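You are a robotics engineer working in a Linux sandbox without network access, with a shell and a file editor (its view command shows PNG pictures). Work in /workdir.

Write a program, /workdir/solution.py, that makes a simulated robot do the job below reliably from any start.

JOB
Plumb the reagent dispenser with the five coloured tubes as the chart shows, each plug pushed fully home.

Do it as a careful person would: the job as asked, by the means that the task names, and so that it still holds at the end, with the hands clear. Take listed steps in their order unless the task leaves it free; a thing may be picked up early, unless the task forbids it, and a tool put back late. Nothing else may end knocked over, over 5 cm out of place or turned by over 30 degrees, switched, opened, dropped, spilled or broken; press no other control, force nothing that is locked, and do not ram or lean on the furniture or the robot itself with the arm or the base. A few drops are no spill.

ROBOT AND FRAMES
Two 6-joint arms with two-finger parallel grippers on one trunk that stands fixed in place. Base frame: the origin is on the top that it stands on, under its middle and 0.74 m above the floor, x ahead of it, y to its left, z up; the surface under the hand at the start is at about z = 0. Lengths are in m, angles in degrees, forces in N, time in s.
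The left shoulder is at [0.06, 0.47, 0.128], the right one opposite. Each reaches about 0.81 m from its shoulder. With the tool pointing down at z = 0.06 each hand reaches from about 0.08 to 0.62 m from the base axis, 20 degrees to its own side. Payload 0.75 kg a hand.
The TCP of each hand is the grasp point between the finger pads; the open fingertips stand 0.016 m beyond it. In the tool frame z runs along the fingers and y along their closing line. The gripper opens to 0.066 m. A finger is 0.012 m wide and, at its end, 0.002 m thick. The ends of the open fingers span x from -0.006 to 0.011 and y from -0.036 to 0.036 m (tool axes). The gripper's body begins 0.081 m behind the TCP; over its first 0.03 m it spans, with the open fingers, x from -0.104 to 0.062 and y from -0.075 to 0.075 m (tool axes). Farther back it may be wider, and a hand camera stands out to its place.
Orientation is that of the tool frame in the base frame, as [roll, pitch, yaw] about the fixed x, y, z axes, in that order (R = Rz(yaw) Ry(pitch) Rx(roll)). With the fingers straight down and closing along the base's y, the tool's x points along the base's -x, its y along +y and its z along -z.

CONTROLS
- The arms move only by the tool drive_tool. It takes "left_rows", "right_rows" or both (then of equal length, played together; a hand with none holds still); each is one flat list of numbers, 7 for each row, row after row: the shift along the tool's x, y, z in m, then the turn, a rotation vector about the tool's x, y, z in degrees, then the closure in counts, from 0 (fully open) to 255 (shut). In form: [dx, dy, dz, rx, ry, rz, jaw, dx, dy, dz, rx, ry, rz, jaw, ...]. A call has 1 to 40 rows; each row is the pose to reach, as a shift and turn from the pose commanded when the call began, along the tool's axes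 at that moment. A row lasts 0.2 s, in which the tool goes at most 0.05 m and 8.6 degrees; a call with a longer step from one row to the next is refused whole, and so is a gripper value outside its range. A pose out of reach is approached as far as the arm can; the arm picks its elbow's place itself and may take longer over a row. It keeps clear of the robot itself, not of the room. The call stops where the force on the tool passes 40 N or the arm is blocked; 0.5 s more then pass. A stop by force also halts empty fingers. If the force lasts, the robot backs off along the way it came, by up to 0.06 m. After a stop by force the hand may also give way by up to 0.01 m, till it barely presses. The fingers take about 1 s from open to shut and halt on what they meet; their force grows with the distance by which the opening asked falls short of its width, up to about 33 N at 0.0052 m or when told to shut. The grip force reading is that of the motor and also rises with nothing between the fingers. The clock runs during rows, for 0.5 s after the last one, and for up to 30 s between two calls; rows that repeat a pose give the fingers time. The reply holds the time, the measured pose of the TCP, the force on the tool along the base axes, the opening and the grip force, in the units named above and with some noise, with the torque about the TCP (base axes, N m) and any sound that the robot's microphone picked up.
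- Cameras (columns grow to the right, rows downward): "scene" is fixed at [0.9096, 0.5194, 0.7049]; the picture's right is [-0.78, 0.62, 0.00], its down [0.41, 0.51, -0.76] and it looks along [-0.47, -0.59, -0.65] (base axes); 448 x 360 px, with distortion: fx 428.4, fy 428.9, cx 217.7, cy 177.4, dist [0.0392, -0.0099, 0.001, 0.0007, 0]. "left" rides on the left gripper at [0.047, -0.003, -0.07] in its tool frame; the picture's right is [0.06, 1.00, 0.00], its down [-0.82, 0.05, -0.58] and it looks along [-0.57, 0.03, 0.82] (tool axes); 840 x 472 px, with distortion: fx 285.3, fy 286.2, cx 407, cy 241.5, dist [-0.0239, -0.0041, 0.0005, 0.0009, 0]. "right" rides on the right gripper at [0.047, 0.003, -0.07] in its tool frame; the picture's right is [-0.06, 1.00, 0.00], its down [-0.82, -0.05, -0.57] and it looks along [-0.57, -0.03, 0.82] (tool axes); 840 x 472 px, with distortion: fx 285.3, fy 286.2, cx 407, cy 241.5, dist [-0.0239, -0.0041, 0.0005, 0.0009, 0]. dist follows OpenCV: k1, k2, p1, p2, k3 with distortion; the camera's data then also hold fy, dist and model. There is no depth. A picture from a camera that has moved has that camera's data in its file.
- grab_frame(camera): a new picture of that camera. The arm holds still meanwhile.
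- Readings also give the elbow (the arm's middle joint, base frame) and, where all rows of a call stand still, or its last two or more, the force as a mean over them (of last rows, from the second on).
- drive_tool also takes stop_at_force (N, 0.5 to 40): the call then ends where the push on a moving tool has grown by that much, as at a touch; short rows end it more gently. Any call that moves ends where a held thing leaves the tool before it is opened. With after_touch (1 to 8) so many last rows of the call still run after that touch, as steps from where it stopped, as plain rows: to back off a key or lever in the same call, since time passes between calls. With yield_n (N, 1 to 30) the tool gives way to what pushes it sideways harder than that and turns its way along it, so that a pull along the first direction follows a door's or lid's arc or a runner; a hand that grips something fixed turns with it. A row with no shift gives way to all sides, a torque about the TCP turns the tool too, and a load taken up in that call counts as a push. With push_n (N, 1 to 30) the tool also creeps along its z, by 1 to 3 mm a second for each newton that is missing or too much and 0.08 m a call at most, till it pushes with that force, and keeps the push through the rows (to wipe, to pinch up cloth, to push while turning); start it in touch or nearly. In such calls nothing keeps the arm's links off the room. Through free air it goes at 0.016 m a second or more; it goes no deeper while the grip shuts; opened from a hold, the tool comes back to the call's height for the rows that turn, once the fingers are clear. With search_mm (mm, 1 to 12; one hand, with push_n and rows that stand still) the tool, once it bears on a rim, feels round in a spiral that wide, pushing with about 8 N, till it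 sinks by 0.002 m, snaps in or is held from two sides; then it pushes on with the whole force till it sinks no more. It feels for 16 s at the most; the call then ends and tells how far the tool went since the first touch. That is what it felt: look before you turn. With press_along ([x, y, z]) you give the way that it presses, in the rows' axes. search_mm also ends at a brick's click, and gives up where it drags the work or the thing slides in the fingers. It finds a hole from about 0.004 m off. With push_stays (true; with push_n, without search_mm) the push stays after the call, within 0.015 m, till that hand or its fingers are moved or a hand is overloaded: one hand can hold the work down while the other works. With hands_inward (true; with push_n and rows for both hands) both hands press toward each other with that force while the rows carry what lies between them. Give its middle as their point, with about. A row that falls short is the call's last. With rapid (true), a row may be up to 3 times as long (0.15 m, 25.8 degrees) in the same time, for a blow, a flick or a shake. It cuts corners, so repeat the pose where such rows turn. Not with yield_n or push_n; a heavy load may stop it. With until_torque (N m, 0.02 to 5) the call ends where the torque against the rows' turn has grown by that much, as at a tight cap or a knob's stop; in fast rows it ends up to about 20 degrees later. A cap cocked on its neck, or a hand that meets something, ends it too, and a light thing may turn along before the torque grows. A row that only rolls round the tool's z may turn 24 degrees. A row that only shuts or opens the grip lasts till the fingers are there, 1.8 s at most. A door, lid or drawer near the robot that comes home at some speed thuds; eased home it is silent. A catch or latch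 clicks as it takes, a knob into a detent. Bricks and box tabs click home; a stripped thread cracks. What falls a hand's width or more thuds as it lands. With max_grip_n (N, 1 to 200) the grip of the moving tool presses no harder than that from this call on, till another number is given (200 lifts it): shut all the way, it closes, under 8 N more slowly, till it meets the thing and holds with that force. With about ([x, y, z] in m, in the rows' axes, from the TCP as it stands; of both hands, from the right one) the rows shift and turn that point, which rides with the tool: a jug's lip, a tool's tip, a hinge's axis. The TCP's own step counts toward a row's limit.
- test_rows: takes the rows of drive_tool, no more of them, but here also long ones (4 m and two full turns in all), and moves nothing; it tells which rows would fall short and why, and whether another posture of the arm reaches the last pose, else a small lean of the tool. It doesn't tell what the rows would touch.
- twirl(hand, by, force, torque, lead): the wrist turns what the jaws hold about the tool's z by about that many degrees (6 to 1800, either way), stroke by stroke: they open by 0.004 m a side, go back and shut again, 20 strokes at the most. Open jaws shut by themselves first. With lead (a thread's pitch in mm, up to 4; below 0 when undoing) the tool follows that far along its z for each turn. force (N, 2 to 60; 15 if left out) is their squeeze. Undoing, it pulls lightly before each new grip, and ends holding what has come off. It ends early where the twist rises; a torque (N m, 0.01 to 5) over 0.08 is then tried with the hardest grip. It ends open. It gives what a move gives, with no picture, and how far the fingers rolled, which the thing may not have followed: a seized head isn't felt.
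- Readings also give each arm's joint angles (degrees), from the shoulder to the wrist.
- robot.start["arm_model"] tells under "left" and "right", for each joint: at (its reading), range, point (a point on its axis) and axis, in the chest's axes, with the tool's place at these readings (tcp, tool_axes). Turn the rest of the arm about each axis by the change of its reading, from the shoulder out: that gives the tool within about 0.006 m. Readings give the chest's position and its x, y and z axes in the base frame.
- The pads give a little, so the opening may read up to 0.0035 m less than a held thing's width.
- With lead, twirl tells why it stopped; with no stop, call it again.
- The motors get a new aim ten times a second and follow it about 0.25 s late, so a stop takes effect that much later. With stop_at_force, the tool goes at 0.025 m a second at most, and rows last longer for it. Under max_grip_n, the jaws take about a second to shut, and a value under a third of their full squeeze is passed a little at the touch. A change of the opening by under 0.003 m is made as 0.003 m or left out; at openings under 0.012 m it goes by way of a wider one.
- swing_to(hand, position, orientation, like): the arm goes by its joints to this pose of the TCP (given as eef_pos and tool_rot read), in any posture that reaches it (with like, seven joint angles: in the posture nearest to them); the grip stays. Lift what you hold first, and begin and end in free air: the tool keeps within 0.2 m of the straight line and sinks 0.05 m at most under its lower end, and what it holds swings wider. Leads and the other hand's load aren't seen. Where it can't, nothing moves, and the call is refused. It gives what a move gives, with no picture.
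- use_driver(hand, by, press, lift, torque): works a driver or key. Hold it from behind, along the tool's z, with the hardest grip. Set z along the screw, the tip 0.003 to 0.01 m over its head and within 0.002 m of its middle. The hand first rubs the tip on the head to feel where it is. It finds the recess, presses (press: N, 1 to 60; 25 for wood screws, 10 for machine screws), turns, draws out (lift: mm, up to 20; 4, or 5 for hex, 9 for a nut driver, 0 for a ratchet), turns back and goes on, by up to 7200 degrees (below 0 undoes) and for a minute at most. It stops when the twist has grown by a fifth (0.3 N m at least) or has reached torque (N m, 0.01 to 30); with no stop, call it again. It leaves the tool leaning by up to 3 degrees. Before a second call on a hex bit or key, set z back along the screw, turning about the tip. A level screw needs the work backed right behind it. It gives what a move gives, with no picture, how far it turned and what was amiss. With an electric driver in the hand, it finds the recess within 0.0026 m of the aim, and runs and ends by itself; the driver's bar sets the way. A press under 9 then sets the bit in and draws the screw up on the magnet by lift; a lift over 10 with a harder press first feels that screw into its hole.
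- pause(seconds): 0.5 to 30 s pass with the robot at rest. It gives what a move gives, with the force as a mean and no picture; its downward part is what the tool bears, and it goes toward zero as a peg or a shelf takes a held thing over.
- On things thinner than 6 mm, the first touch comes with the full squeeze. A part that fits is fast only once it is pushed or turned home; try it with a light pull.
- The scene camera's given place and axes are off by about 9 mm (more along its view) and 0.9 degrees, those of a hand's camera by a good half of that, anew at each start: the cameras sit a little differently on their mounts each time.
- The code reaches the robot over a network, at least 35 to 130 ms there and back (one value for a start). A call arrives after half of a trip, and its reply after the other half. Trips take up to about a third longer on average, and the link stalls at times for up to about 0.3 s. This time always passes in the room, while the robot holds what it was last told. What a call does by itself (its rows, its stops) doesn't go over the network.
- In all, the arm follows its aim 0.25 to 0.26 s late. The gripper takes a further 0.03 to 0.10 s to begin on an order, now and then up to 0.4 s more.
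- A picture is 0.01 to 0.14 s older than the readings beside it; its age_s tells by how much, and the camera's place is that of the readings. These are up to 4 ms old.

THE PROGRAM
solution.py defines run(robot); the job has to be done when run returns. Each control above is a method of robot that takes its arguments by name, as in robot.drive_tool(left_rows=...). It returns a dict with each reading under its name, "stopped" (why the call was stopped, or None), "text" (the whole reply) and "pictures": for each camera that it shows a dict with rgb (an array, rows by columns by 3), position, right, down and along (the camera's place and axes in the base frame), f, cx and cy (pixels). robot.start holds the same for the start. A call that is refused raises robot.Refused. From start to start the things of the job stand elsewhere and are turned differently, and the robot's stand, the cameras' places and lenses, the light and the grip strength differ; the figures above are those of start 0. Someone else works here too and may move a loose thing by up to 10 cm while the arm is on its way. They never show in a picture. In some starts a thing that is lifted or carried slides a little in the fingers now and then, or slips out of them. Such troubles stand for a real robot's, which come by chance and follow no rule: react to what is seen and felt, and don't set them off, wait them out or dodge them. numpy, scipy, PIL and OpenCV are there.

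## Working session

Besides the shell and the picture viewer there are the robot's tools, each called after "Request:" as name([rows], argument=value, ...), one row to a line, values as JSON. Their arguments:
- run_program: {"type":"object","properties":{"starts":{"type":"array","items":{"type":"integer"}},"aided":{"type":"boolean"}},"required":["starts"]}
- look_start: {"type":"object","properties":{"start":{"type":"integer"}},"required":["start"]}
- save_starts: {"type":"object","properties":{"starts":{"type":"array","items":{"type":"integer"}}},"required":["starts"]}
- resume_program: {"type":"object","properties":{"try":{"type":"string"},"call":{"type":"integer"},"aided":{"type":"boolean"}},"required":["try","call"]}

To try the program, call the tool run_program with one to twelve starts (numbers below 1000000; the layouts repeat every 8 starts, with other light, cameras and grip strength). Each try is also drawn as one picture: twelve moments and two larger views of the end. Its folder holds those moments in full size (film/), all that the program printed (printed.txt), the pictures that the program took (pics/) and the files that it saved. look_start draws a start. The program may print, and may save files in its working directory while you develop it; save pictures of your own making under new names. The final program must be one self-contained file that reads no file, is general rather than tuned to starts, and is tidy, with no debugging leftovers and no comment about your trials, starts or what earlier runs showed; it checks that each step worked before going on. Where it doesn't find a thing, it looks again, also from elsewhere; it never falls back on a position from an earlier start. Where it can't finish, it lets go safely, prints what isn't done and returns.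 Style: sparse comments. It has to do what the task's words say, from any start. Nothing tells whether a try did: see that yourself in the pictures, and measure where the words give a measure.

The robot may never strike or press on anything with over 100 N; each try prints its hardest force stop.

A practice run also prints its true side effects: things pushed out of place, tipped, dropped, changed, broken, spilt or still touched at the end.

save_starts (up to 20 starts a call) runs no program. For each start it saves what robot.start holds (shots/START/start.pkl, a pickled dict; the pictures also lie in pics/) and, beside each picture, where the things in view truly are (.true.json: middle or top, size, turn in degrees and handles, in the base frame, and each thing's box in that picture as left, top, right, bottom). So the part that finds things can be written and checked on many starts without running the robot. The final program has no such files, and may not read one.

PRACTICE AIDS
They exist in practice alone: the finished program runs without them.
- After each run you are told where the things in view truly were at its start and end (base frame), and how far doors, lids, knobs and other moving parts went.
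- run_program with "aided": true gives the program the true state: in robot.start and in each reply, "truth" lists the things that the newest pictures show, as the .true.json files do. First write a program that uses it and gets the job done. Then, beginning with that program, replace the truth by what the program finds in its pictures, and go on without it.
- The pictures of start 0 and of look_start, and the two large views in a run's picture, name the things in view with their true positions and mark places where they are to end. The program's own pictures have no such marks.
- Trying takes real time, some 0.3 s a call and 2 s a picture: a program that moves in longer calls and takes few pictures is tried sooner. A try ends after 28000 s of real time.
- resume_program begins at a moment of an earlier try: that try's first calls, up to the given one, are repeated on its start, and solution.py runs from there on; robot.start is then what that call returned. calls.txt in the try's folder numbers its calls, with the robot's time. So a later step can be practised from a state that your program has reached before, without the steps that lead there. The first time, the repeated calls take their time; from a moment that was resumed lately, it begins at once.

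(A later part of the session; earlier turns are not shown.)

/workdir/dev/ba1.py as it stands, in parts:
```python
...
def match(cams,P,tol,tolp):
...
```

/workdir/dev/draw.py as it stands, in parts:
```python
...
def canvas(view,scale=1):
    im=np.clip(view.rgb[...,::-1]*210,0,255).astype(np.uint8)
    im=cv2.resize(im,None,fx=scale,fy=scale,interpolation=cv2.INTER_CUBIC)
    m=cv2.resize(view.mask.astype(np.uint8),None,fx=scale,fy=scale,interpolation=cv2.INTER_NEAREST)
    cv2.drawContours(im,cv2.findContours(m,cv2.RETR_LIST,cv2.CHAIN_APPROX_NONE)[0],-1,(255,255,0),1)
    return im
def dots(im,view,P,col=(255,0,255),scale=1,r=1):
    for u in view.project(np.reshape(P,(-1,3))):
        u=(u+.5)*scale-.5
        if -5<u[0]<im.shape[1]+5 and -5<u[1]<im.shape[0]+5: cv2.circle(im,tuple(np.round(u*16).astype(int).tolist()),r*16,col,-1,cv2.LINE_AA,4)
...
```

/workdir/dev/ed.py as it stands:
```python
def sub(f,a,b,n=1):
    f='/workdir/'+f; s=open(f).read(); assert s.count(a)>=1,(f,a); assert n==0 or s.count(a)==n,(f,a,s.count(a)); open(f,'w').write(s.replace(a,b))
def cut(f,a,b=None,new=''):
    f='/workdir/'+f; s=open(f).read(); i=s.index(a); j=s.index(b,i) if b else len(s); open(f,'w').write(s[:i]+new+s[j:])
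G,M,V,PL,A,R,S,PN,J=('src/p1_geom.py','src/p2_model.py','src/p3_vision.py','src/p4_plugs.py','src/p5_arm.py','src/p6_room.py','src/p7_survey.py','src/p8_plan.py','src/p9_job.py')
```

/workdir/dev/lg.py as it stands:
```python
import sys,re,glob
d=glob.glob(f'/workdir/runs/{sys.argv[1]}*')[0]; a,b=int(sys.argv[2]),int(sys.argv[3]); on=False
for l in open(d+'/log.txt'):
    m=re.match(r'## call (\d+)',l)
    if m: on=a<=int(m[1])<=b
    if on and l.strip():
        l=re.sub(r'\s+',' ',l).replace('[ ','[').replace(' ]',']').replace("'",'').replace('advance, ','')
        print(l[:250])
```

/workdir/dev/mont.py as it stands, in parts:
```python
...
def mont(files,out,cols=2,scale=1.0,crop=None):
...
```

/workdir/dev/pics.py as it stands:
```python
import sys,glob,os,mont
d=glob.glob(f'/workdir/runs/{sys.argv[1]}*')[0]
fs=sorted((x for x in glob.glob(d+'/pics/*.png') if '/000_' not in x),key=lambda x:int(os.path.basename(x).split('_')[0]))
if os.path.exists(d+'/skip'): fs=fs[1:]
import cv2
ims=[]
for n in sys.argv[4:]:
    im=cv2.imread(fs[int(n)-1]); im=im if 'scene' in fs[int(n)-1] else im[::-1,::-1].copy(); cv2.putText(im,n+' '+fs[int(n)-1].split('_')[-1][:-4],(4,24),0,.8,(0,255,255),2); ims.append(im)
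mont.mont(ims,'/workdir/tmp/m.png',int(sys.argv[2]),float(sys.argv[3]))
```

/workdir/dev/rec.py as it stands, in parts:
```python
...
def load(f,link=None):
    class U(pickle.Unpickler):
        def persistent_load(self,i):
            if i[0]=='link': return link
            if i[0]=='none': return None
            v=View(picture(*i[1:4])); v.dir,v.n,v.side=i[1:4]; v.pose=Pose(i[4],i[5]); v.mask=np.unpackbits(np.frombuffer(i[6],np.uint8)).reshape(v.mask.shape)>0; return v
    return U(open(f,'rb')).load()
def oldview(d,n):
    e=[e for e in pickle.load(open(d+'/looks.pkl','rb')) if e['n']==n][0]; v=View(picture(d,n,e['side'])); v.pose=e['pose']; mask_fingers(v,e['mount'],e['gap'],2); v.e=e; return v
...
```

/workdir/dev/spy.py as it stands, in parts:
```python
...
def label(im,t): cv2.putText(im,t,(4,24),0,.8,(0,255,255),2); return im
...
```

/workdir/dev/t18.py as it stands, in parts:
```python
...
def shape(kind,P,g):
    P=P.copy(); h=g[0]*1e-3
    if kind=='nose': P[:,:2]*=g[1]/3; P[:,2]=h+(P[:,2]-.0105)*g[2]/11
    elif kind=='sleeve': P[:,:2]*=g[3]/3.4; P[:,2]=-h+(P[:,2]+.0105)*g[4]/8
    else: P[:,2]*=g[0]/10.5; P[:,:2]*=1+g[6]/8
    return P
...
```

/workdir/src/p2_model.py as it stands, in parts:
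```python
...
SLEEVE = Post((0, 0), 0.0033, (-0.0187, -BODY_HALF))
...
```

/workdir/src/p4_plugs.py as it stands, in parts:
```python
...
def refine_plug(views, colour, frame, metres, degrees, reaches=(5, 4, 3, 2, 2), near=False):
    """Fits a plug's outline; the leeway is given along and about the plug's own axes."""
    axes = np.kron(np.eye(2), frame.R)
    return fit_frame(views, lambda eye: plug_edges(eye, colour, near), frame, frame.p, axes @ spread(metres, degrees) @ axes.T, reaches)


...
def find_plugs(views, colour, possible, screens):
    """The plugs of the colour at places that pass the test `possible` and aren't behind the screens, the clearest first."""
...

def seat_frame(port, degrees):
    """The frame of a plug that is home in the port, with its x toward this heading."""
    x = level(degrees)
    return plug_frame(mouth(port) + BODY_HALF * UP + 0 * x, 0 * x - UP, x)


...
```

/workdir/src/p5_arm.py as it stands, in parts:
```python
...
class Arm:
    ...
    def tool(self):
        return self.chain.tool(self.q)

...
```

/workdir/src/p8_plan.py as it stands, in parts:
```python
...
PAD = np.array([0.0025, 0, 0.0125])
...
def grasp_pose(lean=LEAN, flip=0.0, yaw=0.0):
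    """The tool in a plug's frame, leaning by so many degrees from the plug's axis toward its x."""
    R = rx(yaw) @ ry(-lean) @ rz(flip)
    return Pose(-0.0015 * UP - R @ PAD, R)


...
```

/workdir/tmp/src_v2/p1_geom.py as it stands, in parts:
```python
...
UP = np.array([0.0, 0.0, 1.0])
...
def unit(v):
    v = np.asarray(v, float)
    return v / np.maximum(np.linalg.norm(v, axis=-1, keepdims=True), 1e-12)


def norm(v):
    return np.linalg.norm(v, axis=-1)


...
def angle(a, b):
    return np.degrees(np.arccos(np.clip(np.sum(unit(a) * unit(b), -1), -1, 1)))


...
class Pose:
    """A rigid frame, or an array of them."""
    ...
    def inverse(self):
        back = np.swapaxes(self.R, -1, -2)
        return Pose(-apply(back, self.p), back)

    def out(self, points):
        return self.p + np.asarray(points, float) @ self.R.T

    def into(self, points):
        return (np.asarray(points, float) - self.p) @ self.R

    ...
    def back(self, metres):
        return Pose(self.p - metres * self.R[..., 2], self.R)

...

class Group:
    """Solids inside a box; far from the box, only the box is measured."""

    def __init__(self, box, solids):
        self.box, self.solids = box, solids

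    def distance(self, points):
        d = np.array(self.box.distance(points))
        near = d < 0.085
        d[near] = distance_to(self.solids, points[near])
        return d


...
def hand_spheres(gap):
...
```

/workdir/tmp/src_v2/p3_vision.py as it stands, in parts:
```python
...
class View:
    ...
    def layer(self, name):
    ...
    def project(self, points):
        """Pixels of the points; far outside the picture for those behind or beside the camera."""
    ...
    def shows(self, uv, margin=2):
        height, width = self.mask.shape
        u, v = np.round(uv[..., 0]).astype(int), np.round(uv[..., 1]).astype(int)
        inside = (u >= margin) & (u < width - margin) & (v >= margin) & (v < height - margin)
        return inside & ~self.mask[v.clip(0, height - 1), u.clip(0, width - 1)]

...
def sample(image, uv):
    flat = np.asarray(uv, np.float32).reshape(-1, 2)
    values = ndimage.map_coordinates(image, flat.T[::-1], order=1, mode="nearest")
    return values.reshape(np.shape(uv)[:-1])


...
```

```bash
cd /workdir/dev; grep -n "^## call\|TROUBLE" ../runs/031_start12/log.txt | sed -n '44,130p' | cut -c1-130 | grep -v "blue seated \[\] " | head -50;  python lg.py 031_start12 1990 2090 | cut -c1-200 | head -40
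```

```text
230:## call 675 t=1126 cpu=180 green seated [] held ['l', 'r'] unsure [] 
232: TROUBLE 675 no clear way to the ports [([0.188, 0.078, 0.367], -78.0, 95), ([0.183, 0.065, 0.276], -89.0, 29)] ['advance', 'c
234:## call 675 t=1126 cpu=181 green seated [] held ['l', 'r'] unsure [] 
236: TROUBLE 675 no clear way to the ports [([0.188, 0.078, 0.367], -78.0, 95), ([0.183, 0.065, 0.276], -89.0, 29)] ['advance', 'c
238:## call 675 t=1126 cpu=181 green seated [] held ['l', 'r'] unsure [] STUCK
240:## call 677 t=1129 cpu=181 green seated [] held ['r'] unsure [] 
247:## call 695 t=1156 cpu=184 green seated [] held ['l', 'r'] unsure [] 
253:## call 710 t=1179 cpu=188 green seated ['pump IN'] held ['l'] unsure [] 
263: TROUBLE 724 the plug could not be lined up with valve OUT [([-0.003, 0.036, 0.1], -175.0, 6), ([-0.001, 0.102, 0.082], -104.0
265:## call 724 t=1198 cpu=191 green seated ['pump IN'] held ['l'] unsure [] 
287:## call 783 t=1328 cpu=210 yellow seated ['valve 3', 'bottle B'] held [] unsure ['valve 3'] 
291: TROUBLE 802 the plug in valve 3 is not home [([0.0, -0.225, 0.13], -85.0, 3), ([0.0, -0.001, 0.072], -112.0, 4)] ['advance', 
293:## call 802 t=1361 cpu=214 yellow seated ['valve 3', 'bottle B'] held [] unsure ['valve 3'] 
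296: TROUBLE 818 the arm was stopped: stopped in row 5 (left hand): the force on the tool passed its limit at 44 N (the readings a
298:## call 818 t=1384 cpu=217 yellow seated ['valve 3', 'bottle B'] held [] unsure ['valve 3'] STUCK
302:## call 828 t=1396 cpu=219 yellow seated ['bottle B'] held ['l'] unsure [] 
304:## call 831 t=1404 cpu=221 yellow seated ['bottle B'] held [] unsure [] 
306: TROUBLE 836 no loose plug within reach [([0.0, -0.225, 0.13], -85.0, 2), ([0.106, 0.012, 0.008], -81.0, 90)] ['advance', 'pic
308:## call 836 t=1410 cpu=222 yellow seated ['bottle B'] held [] unsure [] 
310: TROUBLE 840 no loose plug within reach [([0.0, -0.225, 0.13], -85.0, 2), ([0.106, 0.012, 0.008], -81.0, 90)] ['advance', 'pic
312:## call 840 t=1414 cpu=222 yellow seated ['bottle B'] held [] unsure [] STUCK
316:## call 851 t=1430 cpu=223 yellow seated [] held ['r'] unsure [] 
323:## call 868 t=1456 cpu=228 yellow seated [] held ['l', 'r'] unsure [] 
325:## call 870 t=1460 cpu=229 yellow seated [] held ['r'] unsure [] 
332:## call 888 t=1484 cpu=232 yellow seated [] held ['l', 'r'] unsure [] 
334:## call 890 t=1487 cpu=232 yellow seated [] held ['r'] unsure [] 
341:## call 908 t=1511 cpu=235 yellow seated [] held ['l', 'r'] unsure [] 
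343:## call 910 t=1514 cpu=236 yellow seated [] held ['r'] unsure [] 
348: TROUBLE 926 the fingers did not close on the plug [([0.155, -0.09, 0.498], -179.0, 99), ([0.155, -0.04, 0.147], 144.0, 88)] [
350:## call 927 t=1541 cpu=238 yellow seated [] held ['r'] unsure [] 
357:## call 945 t=1565 cpu=241 yellow seated [] held ['l', 'r'] unsure [] 
359:## call 947 t=1568 cpu=242 yellow seated [] held ['r'] unsure [] 
364: TROUBLE 963 the fingers did not close on the plug [([0.156, -0.088, 0.496], -179.0, 99), ([0.14, -0.051, 0.142], 141.0, 91)] 
366:## call 964 t=1595 cpu=245 yellow seated [] held ['r'] unsure [] 
373:## call 982 t=1621 cpu=248 yellow seated [] held ['l', 'r'] unsure [] 
375:## call 984 t=1624 cpu=248 yellow seated [] held ['r'] unsure [] 
383:## call 1008 t=1658 cpu=253 yellow seated [] held ['l', 'r'] unsure [] 
385:## call 1010 t=1662 cpu=254 yellow seated [] held ['r'] unsure [] 
390: TROUBLE 1026 the fingers did not close on the plug [([0.155, -0.09, 0.497], -179.0, 98), ([0.138, -0.076, 0.147], 153.0, 99)]
392:## call 1027 t=1688 cpu=257 yellow seated [] held ['r'] unsure [] 
397: TROUBLE 1043 the fingers did not close on the plug [([0.152, -0.09, 0.497], -179.0, 98), ([0.156, -0.044, 0.145], 147.0, 88)]
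399:## call 1044 t=1712 cpu=259 yellow seated [] held ['r'] unsure [] STUCK
415: TROUBLE 1105 a pose is out of reach [([0.169, 0.002, 0.067], 99.0, 47), ([0.131, -0.058, 0.281], -166.0, 89)] ['advance', 'ca
431: TROUBLE 1144 a pose is out of reach [([0.064, -0.09, 0.32], 110.0, 90), ([0.155, -0.082, 0.091], 83.0, 53)] ['advance', 'catc
438: TROUBLE 1162 a pose is out of reach [([0.051, -0.09, 0.324], 111.0, 90), ([0.142, -0.088, 0.095], 87.0, 54)] ['advance', 'cat
533:## call 1384 t=2299 cpu=330 yellow seated [] held [] unsure ['valve OUT'] 
538:## call 1399 t=2320 cpu=331 yellow seated [] held ['r'] unsure ['valve OUT'] 
545:## call 1416 t=2348 cpu=334 yellow seated [] held ['l', 'r'] unsure ['valve OUT'] 
547:## call 1419 t=2358 cpu=335 yellow seated [] held ['l'] unsure ['valve OUT'] 
555:## call 1444 t=2398 cpu=340 yellow seated [] held ['l', 'r'] unsure ['valve OUT'] 
## call 1992 t=3362 cpu=435 blue seated [] held [r] unsure [valve OUT] 
 hanging want [0.11 -0.06 0.13] at [0.114 -0.068 0.157] held r [0.06 -0.011 0.393] [-0.69 0.69 0.24] tilt 51 cost 2.5 
 follow 570 [1.8 -2.4 -1.5 -31.6 -2.3 -24.4] tilt 53 
 follow 571 [-0.8 -6.5 0.8 0.7 4.2 -7.] tilt 58 
 TROUBLE 2005 a pose is out of reach [([0.059, -0.01, 0.393], 49.0, 104), ([0.114, -0.076, 0.157], 84.0, 60)] [catch, close_in, settle, slide, straight] 
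## call 2005 t=3386 cpu=437 blue seated [] held [r] unsure [valve OUT] 
 hanging want [0.11 -0.09 0.13] at [0.121 -0.104 0.155] held r [0.063 -0.044 0.393] [-0.68 0.69 0.24] tilt 50 cost 3.0 
 follow 574 [-1.1 1. 0.9 -33. -4.3 -26.8] tilt 51 
 follow 575 [-1.3 -8.3 1.7 2.4 6.6 -9.2] tilt 58 
 TROUBLE 2018 a pose is out of reach [([0.062, -0.044, 0.394], 49.0, 104), ([0.117, -0.111, 0.158], 84.0, 60)] [catch, close_in, settle, slide, straight] 
## call 2018 t=3406 cpu=440 blue seated [] held [r] unsure [valve OUT] STUCK 
 traced [576, 577, 578, 579, 580, 581] {red: 1570, orange: 619, green: 573} cpu 5 
## call 2039 t=3455 cpu=445 green seated [pump IN, valve OUT] held [] unsure [valve OUT] 
 <drag l c2040 509 deepest 20> home valve OUT 582 2.5 true [1.4] d14 e27 
 <drag l c2042 1389 deepest 29> <drag l c2043 2314 deepest 36> <drag l c2044 2082 deepest 36> <drag l c2047 1413 deepest 27> 
 TROUBLE 2048 the fingers did not close on the plug [([0.0, 0.036, 0.072], -152.0, 2), ([0.0, 0.102, 0.082], -106.0, 1)] [retake, grab] 
## call 2048 t=3474 cpu=447 green seated [pump IN, valve OUT] held [] unsure [valve OUT] 
 <drag l c2048 626 deepest 20> home valve OUT 583 2.9 true [1.4] d14 e26 
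 <drag l c2050 1310 deepest 29> <drag l c2051 2214 deepest 36> <drag l c2052 1996 deepest 36> <drag l c2055 1412 deepest 27> 
 TROUBLE 2056 the fingers did not close on the plug [([0.0, 0.036, 0.072], -152.0, 2), ([0.0, 0.102, 0.082], -106.0, 1)] [retake, grab] 
## call 2056 t=3486 cpu=448 green seated [pump IN, valve OUT] held [] unsure [valve OUT] STUCK 
 <drag l c2056 584 deepest 20> home valve OUT 584 3.0 true [1.4] d14 e25 
 <drag l c2058 1411 deepest 29> <drag l c2059 2264 deepest 37> <drag l c2060 2125 deepest 37> <drag l c2063 1221 deepest 26> 
 TROUBLE 2064 the fingers did not close on the plug [([0.0, 0.036, 0.072], -151.0, 2), ([0.0, 0.102, 0.082], -106.0, 1)] [unplug, retake, grab] 
## call 2064 t=3500 cpu=449 green seated [pump IN, valve OUT] held [] unsure [valve OUT] 
 <drag l c2064 528 deepest 20> home valve OUT 585 2.6 true [1.4] d14 e26 
 <drag l c2066 1383 deepest 29> <drag l c2067 2244 deepest 37> <drag l c2068 2040 deepest 37> <drag l c2071 1529 deepest 27> 
 TROUBLE 2072 the fingers did not close on the plug [([0.0, 0.037, 0.071], -151.0, 2), ([0.0, 0.102, 0.082], -106.0, 2)] [retake, grab] 
## call 2072 t=3511 cpu=451 green seated [pump IN, valve OUT] held [] unsure [valve OUT] 
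 <drag l c2072 582 deepest 20> home valve OUT 586 2.0 true [0.4] d14 e28 
 <drag l c2074 1459 deepest 29> <drag l c2075 2625 deepest 37> <drag l c2076 2130 deepest 37> <drag l c2079 1355 deepest 27> 
 TROUBLE 2080 the fingers did not close on the plug [([0.0, 0.036, 0.071], -155.0, 2), ([0.0, 0.102, 0.082], -106.0, 2)] [retake, grab] 
## call 2080 t=3523 cpu=452 green seated [pump IN, valve OUT] held [] unsure [valve OUT] STUCK 
 <drag l c2080 606 deepest 20> home valve OUT 587 2.2 true [0.4] d14 e26 
 <drag l c2082 1394 deepest 29> <drag l c2083 2314 deepest 37> <drag l c2084 2160 deepest 37> <drag l c2087 1373 deepest 27> 
 TROUBLE 2088 the fingers did not close on the plug [([0.0, 0.036, 0.071], -156.0, 1), ([0.0, 0.102, 0.082], -106.0, 2)] [unplug, retake, grab] 
## call 2088 t=3535 cpu=453 green seated [pump IN, valve OUT] held [] unsure [valve OUT] 
 <drag l c2088 595 deepest 20> home valve OUT 588 2.3 true [0.4] d14 e25 
 <drag l c2090 1374 deepest 29> <drag l c2091 2147 deepest 37> <drag l c2092 2075 deepest 37> <drag l c2095 1371 deepest 27> 
 TROUBLE 2096 the fingers did not close on the plug [([0.0, 0.036, 0.071], -156.0, 2), ([0.0, 0.102, 0.082], -106.0, 2)] [retake, grab] 
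```

```bash
cd /workdir/dev; python - <<'E'
import pickle
for n in (2048,2056,2064,802,818):
    r=pickle.load(open(f'/workdir/runs/031_start12/read{n}.pkl','rb')); print(n,r['left_width'],r['right_width'],r['left_eef_pos'],r['left_tool_rot'])
E
python lg.py 031_start12 155 170 | tail -8 | cut -c1-200;python lg.py 031_start12 695 820 | cut -c1-200; python pics.py 031_start12 2 0.9 582 585
```

```text
2048 0.0269 0.0659 [0.4159, 0.0579, 0.1483] [173.5, 55.6, 30.3]
2056 0.0269 0.0659 [0.4159, 0.0572, 0.1493] [173.9, 55.3, 30.6]
2064 0.027 0.0659 [0.4223, 0.0608, 0.147] [173.2, 55.4, 30.9]
802 0.0267 0.0659 [0.3328, 0.0802, 0.1398] [-178.9, 52.7, 134.7]
818 0.0267 0.0659 [0.3701, 0.0366, 0.1049] [-179.8, 53.7, 133.8]
 [1N 9.8] [4N 7.8] held l 52 gap 0.0147 pad [-0.6 0.1 -1.6] lean 51.9 chg 0.3 0.5 0.77 
 [8N 4.8] [11N 0.9 snap] [0N 0.9] home valve 3 53 1.4 true [-0.6] d13 e18 
## call 170 t=292 cpu=66 yellow seated [valve 3] held [r] unsure [] 
 held r 54 gap 0.013 pad [0.1 -0.1 0.2] lean 43.8 chg 0.1 1.9 0.85 
 port bottle B hd -175 fix [0. -0.5 -0.1 0.2 0.2 0.1] 45 0.62 tip [1.2 0.1 4.8] tilt 1.8 
 [1N 10.8] [4N 8.6] held r 55 gap 0.013 pad [1. -0.1 -0.3] lean 37.7 chg 1.0 6.1 0.52 
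 [8N 6.2] [11N 6.3] [14N 6.3] [17N 6.1] [20N 5.7] [23N -0.8 snap] [0N -0.9] home bottle B 56 0.9 true [-0.6] d12 e32 
 traced [57, 58, 59, 60, 61, 62] {red: 655, yellow: 783} cpu 6 
## call 695 t=1156 cpu=184 green seated [] held [l, r] unsure [] 
 held r 206 gap 0.0142 pad [-0.7 -0.1 -1.] lean 60.8 chg 0.4 3.6 0.71 
 port pump IN hd -134 fix [-0.4 -0. 0.4 -0.1 0.2 0.1] 34 0.65 tip [-0.9 0.1 5.3] tilt 3.7 
 [1N 10.0] [4N 7.3] held r 207 gap 0.0139 pad [0. 0.1 -0.7] lean 61.4 chg 0.8 1.0 0.71 
 [8N 4.6] [11N 0.3 snap] [0N 0.1] home pump IN 208 0.7 true [-0.6] d12 e10 
## call 710 t=1179 cpu=188 green seated [pump IN] held [l] unsure [] 
 held l 209 gap 0.0128 pad [2.3 0.2 -1.] lean 58.1 chg 1.1 4.6 0.66 
 port valve OUT hd 35 fix [-0. -0.5 0.5 0.1 -0.2 -0.2] 43 0.81 tip [-2.6 -0.5 3.2] tilt 4.9 
 held l 210 gap 0.0128 pad [3.3 0.2 -1.4] lean 50.9 chg 1.1 7.2 0.64 
 port valve OUT hd 35 fix [-0.2 -0.3 0.9 0.1 -0.2 -0.2] 39 0.65 tip [3.1 -0.3 5.3] tilt 7.3 
 <drag l c718 113 deepest 6> held l 211 gap 0.0128 pad [1.8 0.2 -0.9] lean 59.2 chg 1.7 8.3 0.59 
 port valve OUT hd 35 fix [-0. -0.6 0.7 0.1 -0.1 -0.2] 40 0.78 tip [-4.1 0. 4.2] tilt 8.0 
 <drag l c720 129 deepest 6> held l 212 gap 0.0128 pad [2.1 0.2 -1.] lean 58.9 chg 0.4 0.3 0.77 
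 port valve OUT hd 35 fix [-0.4 -0.3 0.6 0.1 -0.3 -0.1] 33 0.62 tip [0.9 -2.1 1.5] tilt 0.6 
 TROUBLE 724 the plug could not be lined up with valve OUT [([-0.003, 0.036, 0.1], -175.0, 6), ([-0.001, 0.102, 0.082], -104.0, 4)] [insert, find_bore, align] 
## call 724 t=1198 cpu=191 green seated [pump IN] held [l] unsure [] 
 held l 213 gap 0.0128 pad [3.5 0.1 -1.5] lean 51.1 chg 1.5 7.8 0.66 
 port valve OUT hd 39 fix [-0.2 -0.8 0.8 0.2 -0.3 -0.3] 37 0.63 tip [4.3 0.7 5.7] tilt 7.5 
 held l 214 gap 0.0128 pad [2.8 0.2 -1.2] lean 51.1 chg 0.7 0.0 0.61 
 port valve OUT hd 40 fix [-0.3 -0.6 0.4 0.1 -0. -0.1] 38 0.69 tip [-0.5 0.2 4.1] tilt 0.3 
 [1N 10.4] [4N 10.4] [1N 10.3] [4N 10.3] [1N 10.0] [4N 7.5] held l 215 gap 0.0128 pad [2.7 0.1 -1.2] lean 51.9 chg 0.2 0.8 0.56 
 [8N 5.2] [11N 0.5 snap] [0N 0.5] home valve OUT 216 1.1 true [-0.6] d13 e18 
 <drag l c750 516 deepest 8> 
 traced [217, 218, 219, 220, 221, 222] {red: 1051, yellow: 937, orange: 706, green: 512} cpu 7 
 home valve 2 223 1.0 true [-0.6] d16 e28 
 home bottle A 224 0.9 true [-0.6] d14 e28 
 home bottle B 224 1.5 true [0.4] d18 e22 
 home valve 3 225 3.8 true [2.4] d15 e20 
 home valve OUT 225 0.8 true [-0.6] d12 e25 
 home valve 3 226 3.2 true [2.4] d18 e28 
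 home pump OUT 226 0.8 true [-0.6] d17 e25 
 home pump IN 226 1.2 true [-0.6] d16 e27 
 home valve 3 227 3.5 true [2.4] d16 e27 
 home nozzle 228 -2.4 true [0.4] d14 e10 
 gauged 6 {valve 2: 1.0, bottle A: 0.9, valve 3: 3.5, bottle B: 1.5, nozzle: -2.4, pump OUT: 0.8, pump IN: 1.2, valve OUT: 0.8} 
## call 783 t=1328 cpu=210 yellow seated [valve 3, bottle B] held [] unsure [valve 3] 
 home valve 3 229 4.2 true [2.4] d13 e18 
 <drag l c786 672 deepest 8> <drag l c787 1062 deepest 13> <drag l c788 624 deepest 13> [8N 3.0] [11N 2.9] [14N 2.7] [17N 2.6] [20N 2.4] [23N 2.4] [26N 2.2] [0N 2.2] <drag l c799 1019 deepest 13> home
 <drag l c801 233 deepest 7> 
 TROUBLE 802 the plug in valve 3 is not home [([0.0, -0.225, 0.13], -85.0, 3), ([0.0, -0.001, 0.072], -112.0, 4)] [push_home] 
## call 802 t=1361 cpu=214 yellow seated [valve 3, bottle B] held [] unsure [valve 3] 
 home valve 3 231 3.5 true [1.4] d13 e17 
 <drag l c804 720 deepest 8> <drag l c805 1121 deepest 13> <drag l c806 728 deepest 13> [8N 2.7] [11N 2.5] [14N 2.6] [17N 2.3] [20N 2.3] [23N 2.2] <drag l c817 986 deepest 12> 
 TROUBLE 818 the arm was stopped: stopped in row 5 (left hand): the force on the tool passed its limit at 44 N (the readings are from after the stop); the commanded pose is now the measured one [([0.0
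## call 818 t=1384 cpu=217 yellow seated [valve 3, bottle B] held [] unsure [valve 3] STUCK 
 home valve 3 232 3.1 true [1.4] d13 e17 
 <drag l c820 728 deepest 8> <drag l c821 1103 deepest 13> <drag l c822 765 deepest 13> [-8N 3.1] [-11N 30.1 pop] <drag l c826 188 deepest 7> held l 233 gap 0.0146 pad [-0.4 0.2 -7.9] lean 56.7 chg 1.
```

View /workdir/tmp/m.png

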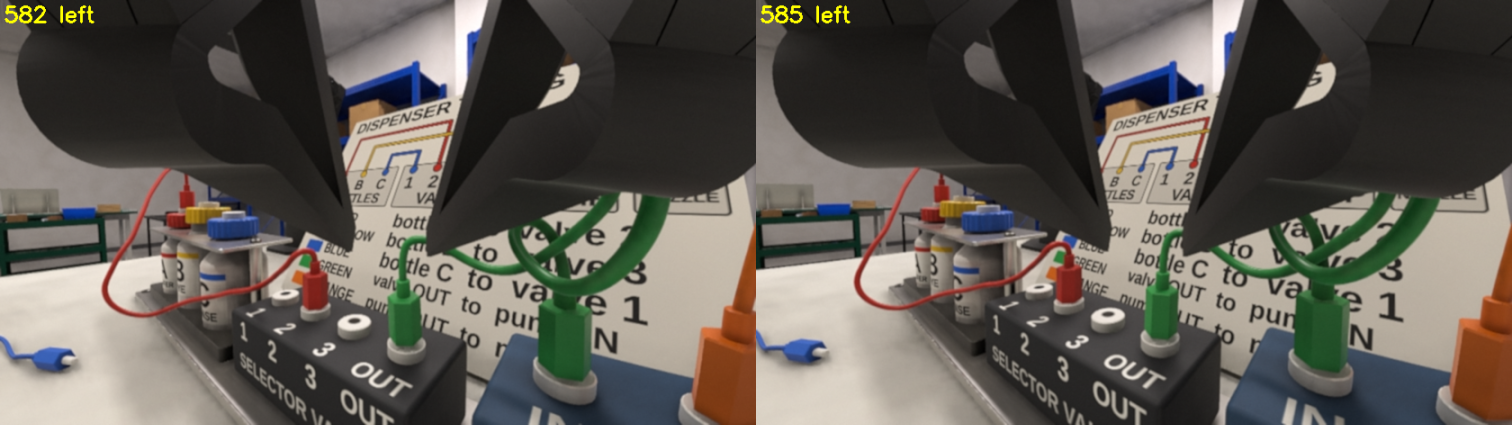

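```bash
cd /workdir/dev; cat > t32.py <<'E'
from spy import *
def cases(d,lo,hi):
    d='/workdir/runs/'+d; col=None
    for l in open(d+'/log.txt'):
        m=re.match(r'## call (\d+) \S+ \S+ (\w+)',l)
        if m: col=m[2]
        for m in re.finditer(r'held (\w) (\d+) gap (\S+) pad \[(.*?)\] lean (\S+)',l):
            if lo<=int(m[2])<=hi: yield d,int(m[2]),col,float(m[3]),np.array(m[4].split(),float)*1e-3,float(m[5])
def roll(f): return (np.degrees(np.arctan2(f.R[1,0],f.R[1,1]))+30)%60-30
if __name__=='__main__':
  for d,lo,hi in (('031_start13',19,80),('031_start12',19,56),('031_start12',206,215),('031_start8',22,87)):
    for d,n,col,gap,pad,lean in cases(d,lo,hi):
        v=oldview(d,n); own=v.at(v.e['mount']); g=grasp_pose(lean); g=Pose(pad-g.R@PAD,g.R); f=g.inverse(); out=[]
        for r in (0,15,30,45):
            fit=refine_plug([own],col,f@Pose(R=rz(r)),.002,(5,5,20),(4,4,3,2,2),True); F=fit.frame
            out.append(f'{roll(F):4.0f} {angle(F.R[:,2],UP):4.1f} {fit.share:.2f} {fit.found:3d} |')
        print(n,col[:3],gap,lean,*out)
E
python t32.py
```

```text
19 blu 0.0148 54.2    0 54.1 0.84  64 |    0 54.2 0.86  65 |   -9 55.4 0.53  42 |    0 54.1 0.82  64 |
24 blu 0.0148 54.2    0 53.7 0.75  57 |    0 53.7 0.75  57 |   -5 53.6 0.63  48 |    0 53.6 0.76  59 |
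25 blu 0.0148 52.5    4 53.1 0.90  71 |    4 53.1 0.91  73 |   14 52.3 0.70  53 |    4 53.1 0.92  73 |
26 blu 0.0148 51.7   -0 51.8 0.82  62 |   -0 51.8 0.82  62 |  -24 52.1 0.56  37 |   -1 51.8 0.82  64 |
27 blu 0.0148 50.7   -1 51.3 0.81  63 |   -1 51.3 0.81  63 |   -7 51.6 0.53  40 |   -1 51.3 0.79  62 |
29 blu 0.0148 51.5    3 52.0 0.78  62 |    3 52.0 0.78  62 |  -19 53.6 0.54  38 |    3 52.5 0.77  60 |
30 blu 0.0148 51.1    3 52.6 0.73  57 |    3 52.2 0.73  58 |  -27 52.9 0.52  30 |    3 52.6 0.72  56 |
40 ora 0.0148 51.4    0 51.3 0.90  72 |    0 51.3 0.90  72 |    1 50.8 0.71  56 |    0 51.1 0.90  71 |
47 ora 0.0129 52.4    2 53.3 0.59  45 |   30 52.6 0.73  43 |  -27 52.4 0.81  48 |  -27 52.4 0.81  48 |
48 ora 0.0148 51.1    0 51.7 0.81  65 |    0 51.6 0.82  66 |   24 50.9 0.51  35 |    0 51.8 0.84  66 |
49 ora 0.0129 60.0    8 60.8 0.56  39 |   24 60.5 0.61  33 |  -28 60.3 0.64  36 |  -25 60.5 0.59  32 |
50 ora 0.0129 52.8   -1 51.6 0.57  42 |  -27 52.7 0.78  45 |  -27 52.7 0.78  46 |  -27 52.7 0.78  46 |
51 ora 0.0129 59.4   10 59.6 0.51  36 |  -28 59.3 0.58  32 |  -27 59.1 0.62  34 |  -25 59.5 0.62  36 |
52 ora 0.0129 54.1   -2 53.9 0.55  41 |  -30 54.9 0.72  46 |  -28 54.1 0.73  43 |  -28 54.0 0.71  42 |
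53 ora 0.0129 52.9   -2 52.1 0.53  40 |   27 53.6 0.68  41 |  -27 52.7 0.68  40 |  -27 52.7 0.66  39 |
54 ora 0.0129 61.0    2 62.5 0.46  33 |  -30 62.5 0.58  32 |  -29 62.5 0.56  31 |  -28 62.4 0.56  30 |
56 ora 0.0148 52.5    1 53.1 0.91  73 |    1 53.1 0.91  72 |    1 52.6 0.92  73 |    1 52.9 0.91  72 |
57 ora 0.0148 51.5    1 51.8 0.81  65 |    1 51.8 0.81  65 |    1 51.3 0.66  52 |    1 51.7 0.81  64 |
68 red 0.0148 53.4    1 52.2 0.92  72 |    2 52.2 0.91  71 |    2 51.6 0.92  73 |    1 52.1 0.92  72 |
73 red 0.0129 51.7   20 52.0 0.68  46 |  -28 51.6 0.83  50 |  -28 51.6 0.83  50 |  -28 51.6 0.83  50 |
74 red 0.0148 53.7    1 52.1 0.87  69 |    1 52.1 0.87  69 |    1 52.2 0.85  66 |    1 52.0 0.87  69 |
75 red 0.0129 51.8  -26 51.7 0.72  48 |  -29 51.8 0.77  46 |  -26 51.8 0.71  42 |  -25 51.9 0.73  43 |
76 red 0.0129 51.9  -18 52.7 0.49  34 |  -29 52.1 0.60  36 |  -26 51.4 0.60  36 |  -27 51.4 0.66  44 |
78 red 0.0148 52.2    1 51.8 0.70  55 |    1 51.7 0.70  55 |   22 52.7 0.51  35 |    1 51.6 0.71  55 |
79 red 0.0148 49.8    1 48.3 0.72  56 |    2 48.8 0.72  56 |  -28 47.0 0.40  23 |    1 48.2 0.69  54 |
19 red 0.0147 55.7   -0 55.8 0.87  71 |   -0 55.8 0.85  70 |  -10 56.4 0.55  46 |   -0 55.8 0.84  70 |
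24 red 0.013 52.8    9 53.0 0.65  45 |  -28 52.6 0.82  50 |  -28 52.6 0.82  50 |  -28 52.6 0.85  55 |
25 red 0.0147 55.5   -1 55.6 0.84  68 |   -1 55.6 0.85  69 |   -9 56.0 0.60  50 |   -1 55.6 0.83  69 |
26 red 0.013 59.4   14 60.0 0.62  41 |   30 59.8 0.66  38 |  -29 59.8 0.72  42 |  -26 59.9 0.71  40 |
27 red 0.013 60.2   -0 61.0 0.58  41 |   24 60.8 0.64  36 |  -27 60.7 0.65  39 |  -24 60.7 0.66  37 |
28 red 0.013 55.9    8 59.0 0.41  31 |  -30 54.7 0.45  30 |  -29 54.7 0.45  30 |  -27 54.7 0.47  33 |
30 red 0.0147 52.3    1 52.5 0.77  60 |    1 52.4 0.77  61 |  -30 52.8 0.59  40 |  -14 52.4 0.56  40 |
31 red 0.0147 51.9    1 51.4 0.65  51 |   11 51.7 0.43  31 |   29 53.2 0.54  36 |  -16 52.2 0.48  36 |
42 yel 0.0147 55.6    1 55.9 0.73  62 |    1 55.7 0.74  64 |   27 55.2 0.47  30 |    1 55.9 0.71  60 |
49 yel 0.0147 55.8   -2 56.0 0.77  63 |   -1 56.0 0.77  63 |   15 56.6 0.58  44 |   -2 56.1 0.73  61 |
50 yel 0.013 45.8    6 47.0 0.64  43 |   23 46.2 0.72  44 |   28 45.9 0.73  41 |  -30 46.0 0.73  41 |
51 yel 0.0147 51.3   -6 51.2 0.81  64 |   -6 51.2 0.81  64 |    8 52.5 0.52  39 |   -6 51.3 0.79  61 |
52 yel 0.0147 51.9   -7 52.2 0.77  60 |   -1 51.7 0.52  41 |   10 52.7 0.53  39 |   -7 52.2 0.76  58 |
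54 yel 0.013 43.8    8 45.6 0.58  38 |   28 44.4 0.85  46 |   28 44.4 0.85  46 |   28 44.4 0.85  46 |
55 yel 0.013 37.7   -8 37.3 0.44  26 |   29 35.8 0.63  29 |   29 35.8 0.63  29 |   29 35.8 0.61  28 |
206 gre 0.0142 60.8    2 60.8 0.55  42 |   14 60.9 0.72  48 |   14 60.9 0.72  48 |  -12 60.7 0.60  46 |
207 gre 0.0139 61.4    1 61.4 0.47  35 |   19 61.7 0.73  48 |   19 61.9 0.75  50 |  -17 61.9 0.59  39 |
209 gre 0.0128 58.1    5 58.9 0.59  44 |   28 58.4 0.67  38 |   28 58.0 0.67  38 |   29 57.9 0.64  37 |
210 gre 0.0128 50.9    8 51.2 0.58  42 |   28 50.1 0.77  43 |   29 50.1 0.77  43 |   29 50.1 0.75  42 |
211 gre 0.0128 59.2    5 59.4 0.57  42 |   29 59.3 0.67  37 |   29 59.2 0.65  36 |   29 59.2 0.65  36 |
212 gre 0.0128 58.9   10 58.9 0.56  39 |   29 58.5 0.82  46 |   29 58.5 0.79  44 |   29 58.5 0.80  45 |
213 gre 0.0128 51.1    3 51.3 0.62  48 |   28 50.6 0.75  42 |   28 50.5 0.75  42 |   29 50.5 0.75  42 |
214 gre 0.0128 51.1    3 51.2 0.52  40 |   29 51.0 0.62  35 |   29 51.0 0.61  35 |   30 51.0 0.62  36 |
215 gre 0.0128 51.9    4 52.0 0.42  31 |   28 51.2 0.59  33 |   29 51.2 0.55  31 |   29 51.2 0.51  29 |
22 blu 0.0147 53.8    1 54.2 0.78  61 |    1 53.8 0.82  63 |  -14 57.6 0.58  49 |  -12 56.3 0.56  44 |
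27 blu 0.0147 52.0    1 51.6 0.91  71 |    1 51.6 0.91  71 |  -13 51.3 0.69  54 |    0 51.6 0.90  70 |
28 blu 0.0138 51.9   -4 53.4 0.60  47 |   18 50.9 0.86  60 |   19 50.9 0.86  59 |  -27 51.7 0.62  41 |
29 blu 0.0147 51.3   -1 51.7 0.72  57 |   -1 51.7 0.72  57 |  -14 52.4 0.49  36 |   -1 51.7 0.72  57 |
30 blu 0.0147 50.3   -1 50.7 0.83  65 |   -1 50.7 0.85  66 |  -12 50.3 0.60  47 |   -1 50.6 0.82  65 |
32 blu 0.0138 51.1   19 51.6 0.76  52 |   19 51.6 0.76  52 |   19 51.6 0.76  52 |  -16 54.9 0.41  29 |
33 blu 0.0138 50.7   19 52.5 0.68  47 |   20 52.6 0.70  48 |   20 52.7 0.71  49 |   20 52.6 0.69  47 |
44 red 0.0128 53.7   24 51.3 0.65  42 |   24 51.7 0.59  34 |   26 51.5 0.56  33 |  -28 51.2 0.52  31 |
49 red 0.0141 53.3  -14 53.0 0.85  64 |    9 52.7 0.74  51 |  -14 53.0 0.87  65 |  -14 53.0 0.84  63 |
50 red 0.0128 51.9   11 51.6 0.51  35 |   28 51.0 0.87  52 |   28 51.0 0.83  50 |   29 50.9 0.83  50 |
51 red 0.0141 53.6  -14 53.5 0.91  70 |    9 54.0 0.69  49 |  -14 53.5 0.94  73 |  -14 53.6 0.92  71 |
52 red 0.0141 53.9  -14 54.1 0.82  61 |   13 54.5 0.63  43 |  -14 54.1 0.80  59 |  -14 54.1 0.81  60 |
54 red 0.0128 51.8   -3 52.8 0.46  36 |   29 52.1 0.68  41 |   29 52.1 0.68  41 |   30 52.1 0.67  40 |
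55 red 0.0128 48.4   -4 50.4 0.45  35 |   29 48.6 0.60  35 |   29 48.7 0.60  35 |  -29 49.0 0.59  34 |
67 yel 0.0147 44.9    8 44.1 0.19  13 |   12 44.8 0.15  10 |   28 44.8 0.15   9 |   -8 44.9 0.19  14 |
74 yel 0.0147 42.9   -5 44.2 0.30  21 |   25 42.7 0.11   6 |   29 44.4 0.23  15 |  -16 43.8 0.28  20 |
75 yel 0.0141 53.5  -11 53.1 0.88  68 |    7 53.4 0.64  47 |  -11 53.1 0.89  67 |  -11 53.0 0.90  69 |
80 yel 0.0144 53.2   -8 53.1 0.90  70 |    2 53.2 0.70  51 |  -19 53.2 0.76  53 |   -9 53.1 0.91  70 |
81 yel 0.0141 53.4  -12 52.6 0.88  67 |   11 52.2 0.55  40 |  -13 52.4 0.72  51 |  -12 52.6 0.87  66 |
82 yel 0.0144 52.7   -9 52.9 0.86  67 |   -9 53.1 0.76  60 |  -10 52.8 0.85  64 |  -10 52.8 0.85  64 |
83 yel 0.0144 51.7   -9 52.0 0.73  57 |   -1 51.8 0.49  38 |   -9 52.0 0.74  58 |   -9 52.0 0.74  58 |
85 yel 0.0141 52.3  -13 52.3 0.86  64 |   13 51.6 0.61  44 |  -13 52.4 0.86  64 |  -13 52.4 0.86  64 |
86 yel 0.0141 53.2  -14 53.2 0.82  61 |   12 53.2 0.58  41 |  -14 53.3 0.84  62 |  -14 53.2 0.84  63 |
```

```bash
cd /workdir/dev; cp -r ../src ../tmp/src_v3; python - <<'E'
from ed import *
sub(G,'''class Group:''','''class Cord:
    """A thin line, given as points along it."""

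    def __init__(self, points):
        self.points = points

    def distance(self, points):
        return cdist(np.reshape(points, (-1, 3)), self.points).min(1).reshape(np.shape(points)[:-1])


class Group:''')
sub(PL,'''def seat_frame(''','''def hanging_tube(views, plug, length=0.17, step=0.007):
    """The course of the tube from which the plug hangs."""
    gaps = [cv2.distanceTransform((view.layer(plug.colour) < 0.35).astype(np.uint8), cv2.DIST_L2, 5) for view in views]
    kicks = 0.22 * np.array(list(itertools.product((-1, 0, 1), repeat=3)))
    lines, costs = plug.frame.out([(SLEEVE.z[0] + step) * UP, SLEEVE.z[0] * UP])[None], np.zeros(1)
    for _ in range(int(length / step)):
        ahead = unit(lines[:, -1:] - lines[:, -2:-1])
        ways = unit(ahead + kicks)
        tips = lines[:, -1:] + step * ways
        costs = costs[:, None] + 4 * norm(ways - ahead) ** 2 - ways[..., 2]
        for view, gap in zip(views, gaps):
            uv = view.project(tips)
            costs += np.where(view.shows(uv), sample(gap, uv).clip(0, 6), 1.0)
        order = np.argsort(costs, axis=None)
        _, first = np.unique(np.round(tips.reshape(-1, 3)[order] / 0.001), axis=0, return_index=True)
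        line, kick = np.unravel_index(order[np.sort(first)[:500]], costs.shape)
        lines, costs = np.concatenate([lines[line], tips[line, kick, None]], 1), costs[line, kick]
    return Cord(lines[0])


def seat_frame(''')
E
cat > t33.py <<'E'
from spy import *
ims=[]
for d,hi in (('031_start12',300),('031_start13',520),('031_start8',300)):
    D='/workdir/runs/'+d; txt=open(D+'/log.txt').read(); L={e['n']:e for e in pickle.load(open(D+'/looks.pkl','rb'))}
    for blk in txt.split('## call ')[1:]:
        c=int(blk.split()[0]); col=blk.split()[3]
        if c>hi or 'hanging' not in blk or 'follow' not in blk: continue
        fs=[int(x) for x in re.findall(r'follow (\d+)',blk)]; vs=[oldview(D,n) for n in (fs[0]-2,fs[0]-1)]
        at=np.array(re.findall(r'at \[(.*?)\]',blk)[-1].split(),float)
        ps=[p for p in find_plugs(vs,col,lambda p:norm(p-at)<.02,[])]
        if not ps: print(c,'none'); continue
        t=time.time(); cord=hanging_tube(vs,ps[0]); t=time.time()-t
        e=L[fs[-1]]; tool=(e['pose']@e['mount'].inverse()).back(-.02); C,R=hand_spheres(.036)
        P=tool.into(cord.points); P+=PAD-tool.into(ps[0].frame.p); dd=cdist(C,P).min(1)-R
        k=np.argmin(np.abs(P[:,2]+.065))
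        print(d,c,col,'FAIL' if 'TROUBLE' in blk else 'ok  ',f'{t:.1f}s clear',(dd[C[:,2]<-.07].min()*1e3).round(),'tube at z=-65:',(P[k]*1e3).round(),'z=-80',(P[np.argmin(np.abs(P[:,2]+.08))]*1e3).round())
        for v in vs:
            im=canvas(v,1); dots(im,v,cord.points,(255,0,255),1); ims.append(label(im[::-1,::-1].copy(),f'{d[-2:]} {c}'))
mont.mont(ims[:16],'/workdir/tmp/m.png',4,.55)
E
cat draw.py; python t33.py
```

```text
from core import *
def canvas(view,scale=1):
    im=np.clip(view.rgb[...,::-1]*210,0,255).astype(np.uint8)
    im=cv2.resize(im,None,fx=scale,fy=scale,interpolation=cv2.INTER_CUBIC)
    m=cv2.resize(view.mask.astype(np.uint8),None,fx=scale,fy=scale,interpolation=cv2.INTER_NEAREST)
    cv2.drawContours(im,cv2.findContours(m,cv2.RETR_LIST,cv2.CHAIN_APPROX_NONE)[0],-1,(255,255,0),1)
    return im
def dots(im,view,P,col=(255,0,255),scale=1,r=1):
    for u in view.project(np.reshape(P,(-1,3))):
        u=(u+.5)*scale-.5
        if -5<u[0]<im.shape[1]+5 and -5<u[1]<im.shape[0]+5: cv2.circle(im,tuple(np.round(u*16).astype(int).tolist()),r*16,col,-1,cv2.LINE_AA,4)
def readtool(st,s): return Pose(st[s+'_eef_pos'],Rotation.from_euler('xyz',st[s+'_tool_rot'],degrees=True).as_matrix())
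031_start12 48 red ok   0.5s clear 32.0 tube at z=-65: [-117.   17.  -67.] z=-80 [-141.   23.  -80.]
031_start12 134 yellow ok   0.5s clear 27.0 tube at z=-65: [-103.   -6.  -64.] z=-80 [-126.   -6.  -80.]
031_start12 223 blue FAIL 0.5s clear -3.0 tube at z=-65: [-55.  -5. -62.] z=-80 [-66.  -2. -80.]
031_start12 239 blue FAIL 0.5s clear 1.0 tube at z=-65: [-63.  -1. -66.] z=-80 [-76.   2. -82.]
031_start12 281 blue ok   0.5s clear 43.0 tube at z=-65: [-134.  -12.  -66.] z=-80 [-150.  -18.  -78.]
031_start13 48 blue ok   0.6s clear 18.0 tube at z=-65: [-90.  22. -64.] z=-80 [-110.   30.  -82.]
031_start13 126 orange ok   0.5s clear 32.0 tube at z=-65: [-106.  -29.  -64.] z=-80 [-135.  -24.  -81.]
031_start13 227 red ok   0.6s clear 21.0 tube at z=-65: [-93.  10. -64.] z=-80 [-116.   16.  -79.]
031_start13 312 green ok   0.6s clear 26.0 tube at z=-65: [-108.   16.  -66.] z=-80 [-123.   14.  -80.]
031_start13 349 green ok   0.5s clear 7.0 tube at z=-65: [-50. -21. -63.] z=-80 [-54. -27. -83.]
031_start13 369 green FAIL 0.5s clear -4.0 tube at z=-65: [-40.  -9. -66.] z=-80 [-38. -13. -79.]
031_start13 392 green ok   0.6s clear -8.0 tube at z=-65: [-30.   9. -67.] z=-80 [-28.   7. -80.]
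031_start13 487 yellow ok   0.5s clear 42.0 tube at z=-65: [-134.   -7.  -66.] z=-80 [-157.  -15.  -80.]
031_start13 512 yellow ok   0.5s clear 52.0 tube at z=-65: [-141.  -80.  -58.] z=-80 [-141.  -80.  -58.]
031_start8 55 blue ok   0.5s clear 35.0 tube at z=-65: [-116.  -25.  -63.] z=-80 [-137.  -17.  -80.]
031_start8 134 red ok   0.6s clear 37.0 tube at z=-65: [-119.   10.  -64.] z=-80 [-148.   19.  -81.]
031_start8 217 yellow ok   0.5s clear 12.0 tube at z=-65: [-86.  -5. -63.] z=-80 [-99.  -4. -79.]
031_start8 242 yellow ok   0.6s clear 37.0 tube at z=-65: [-125.  -20.  -65.] z=-80 [-154.  -31.  -81.]
```

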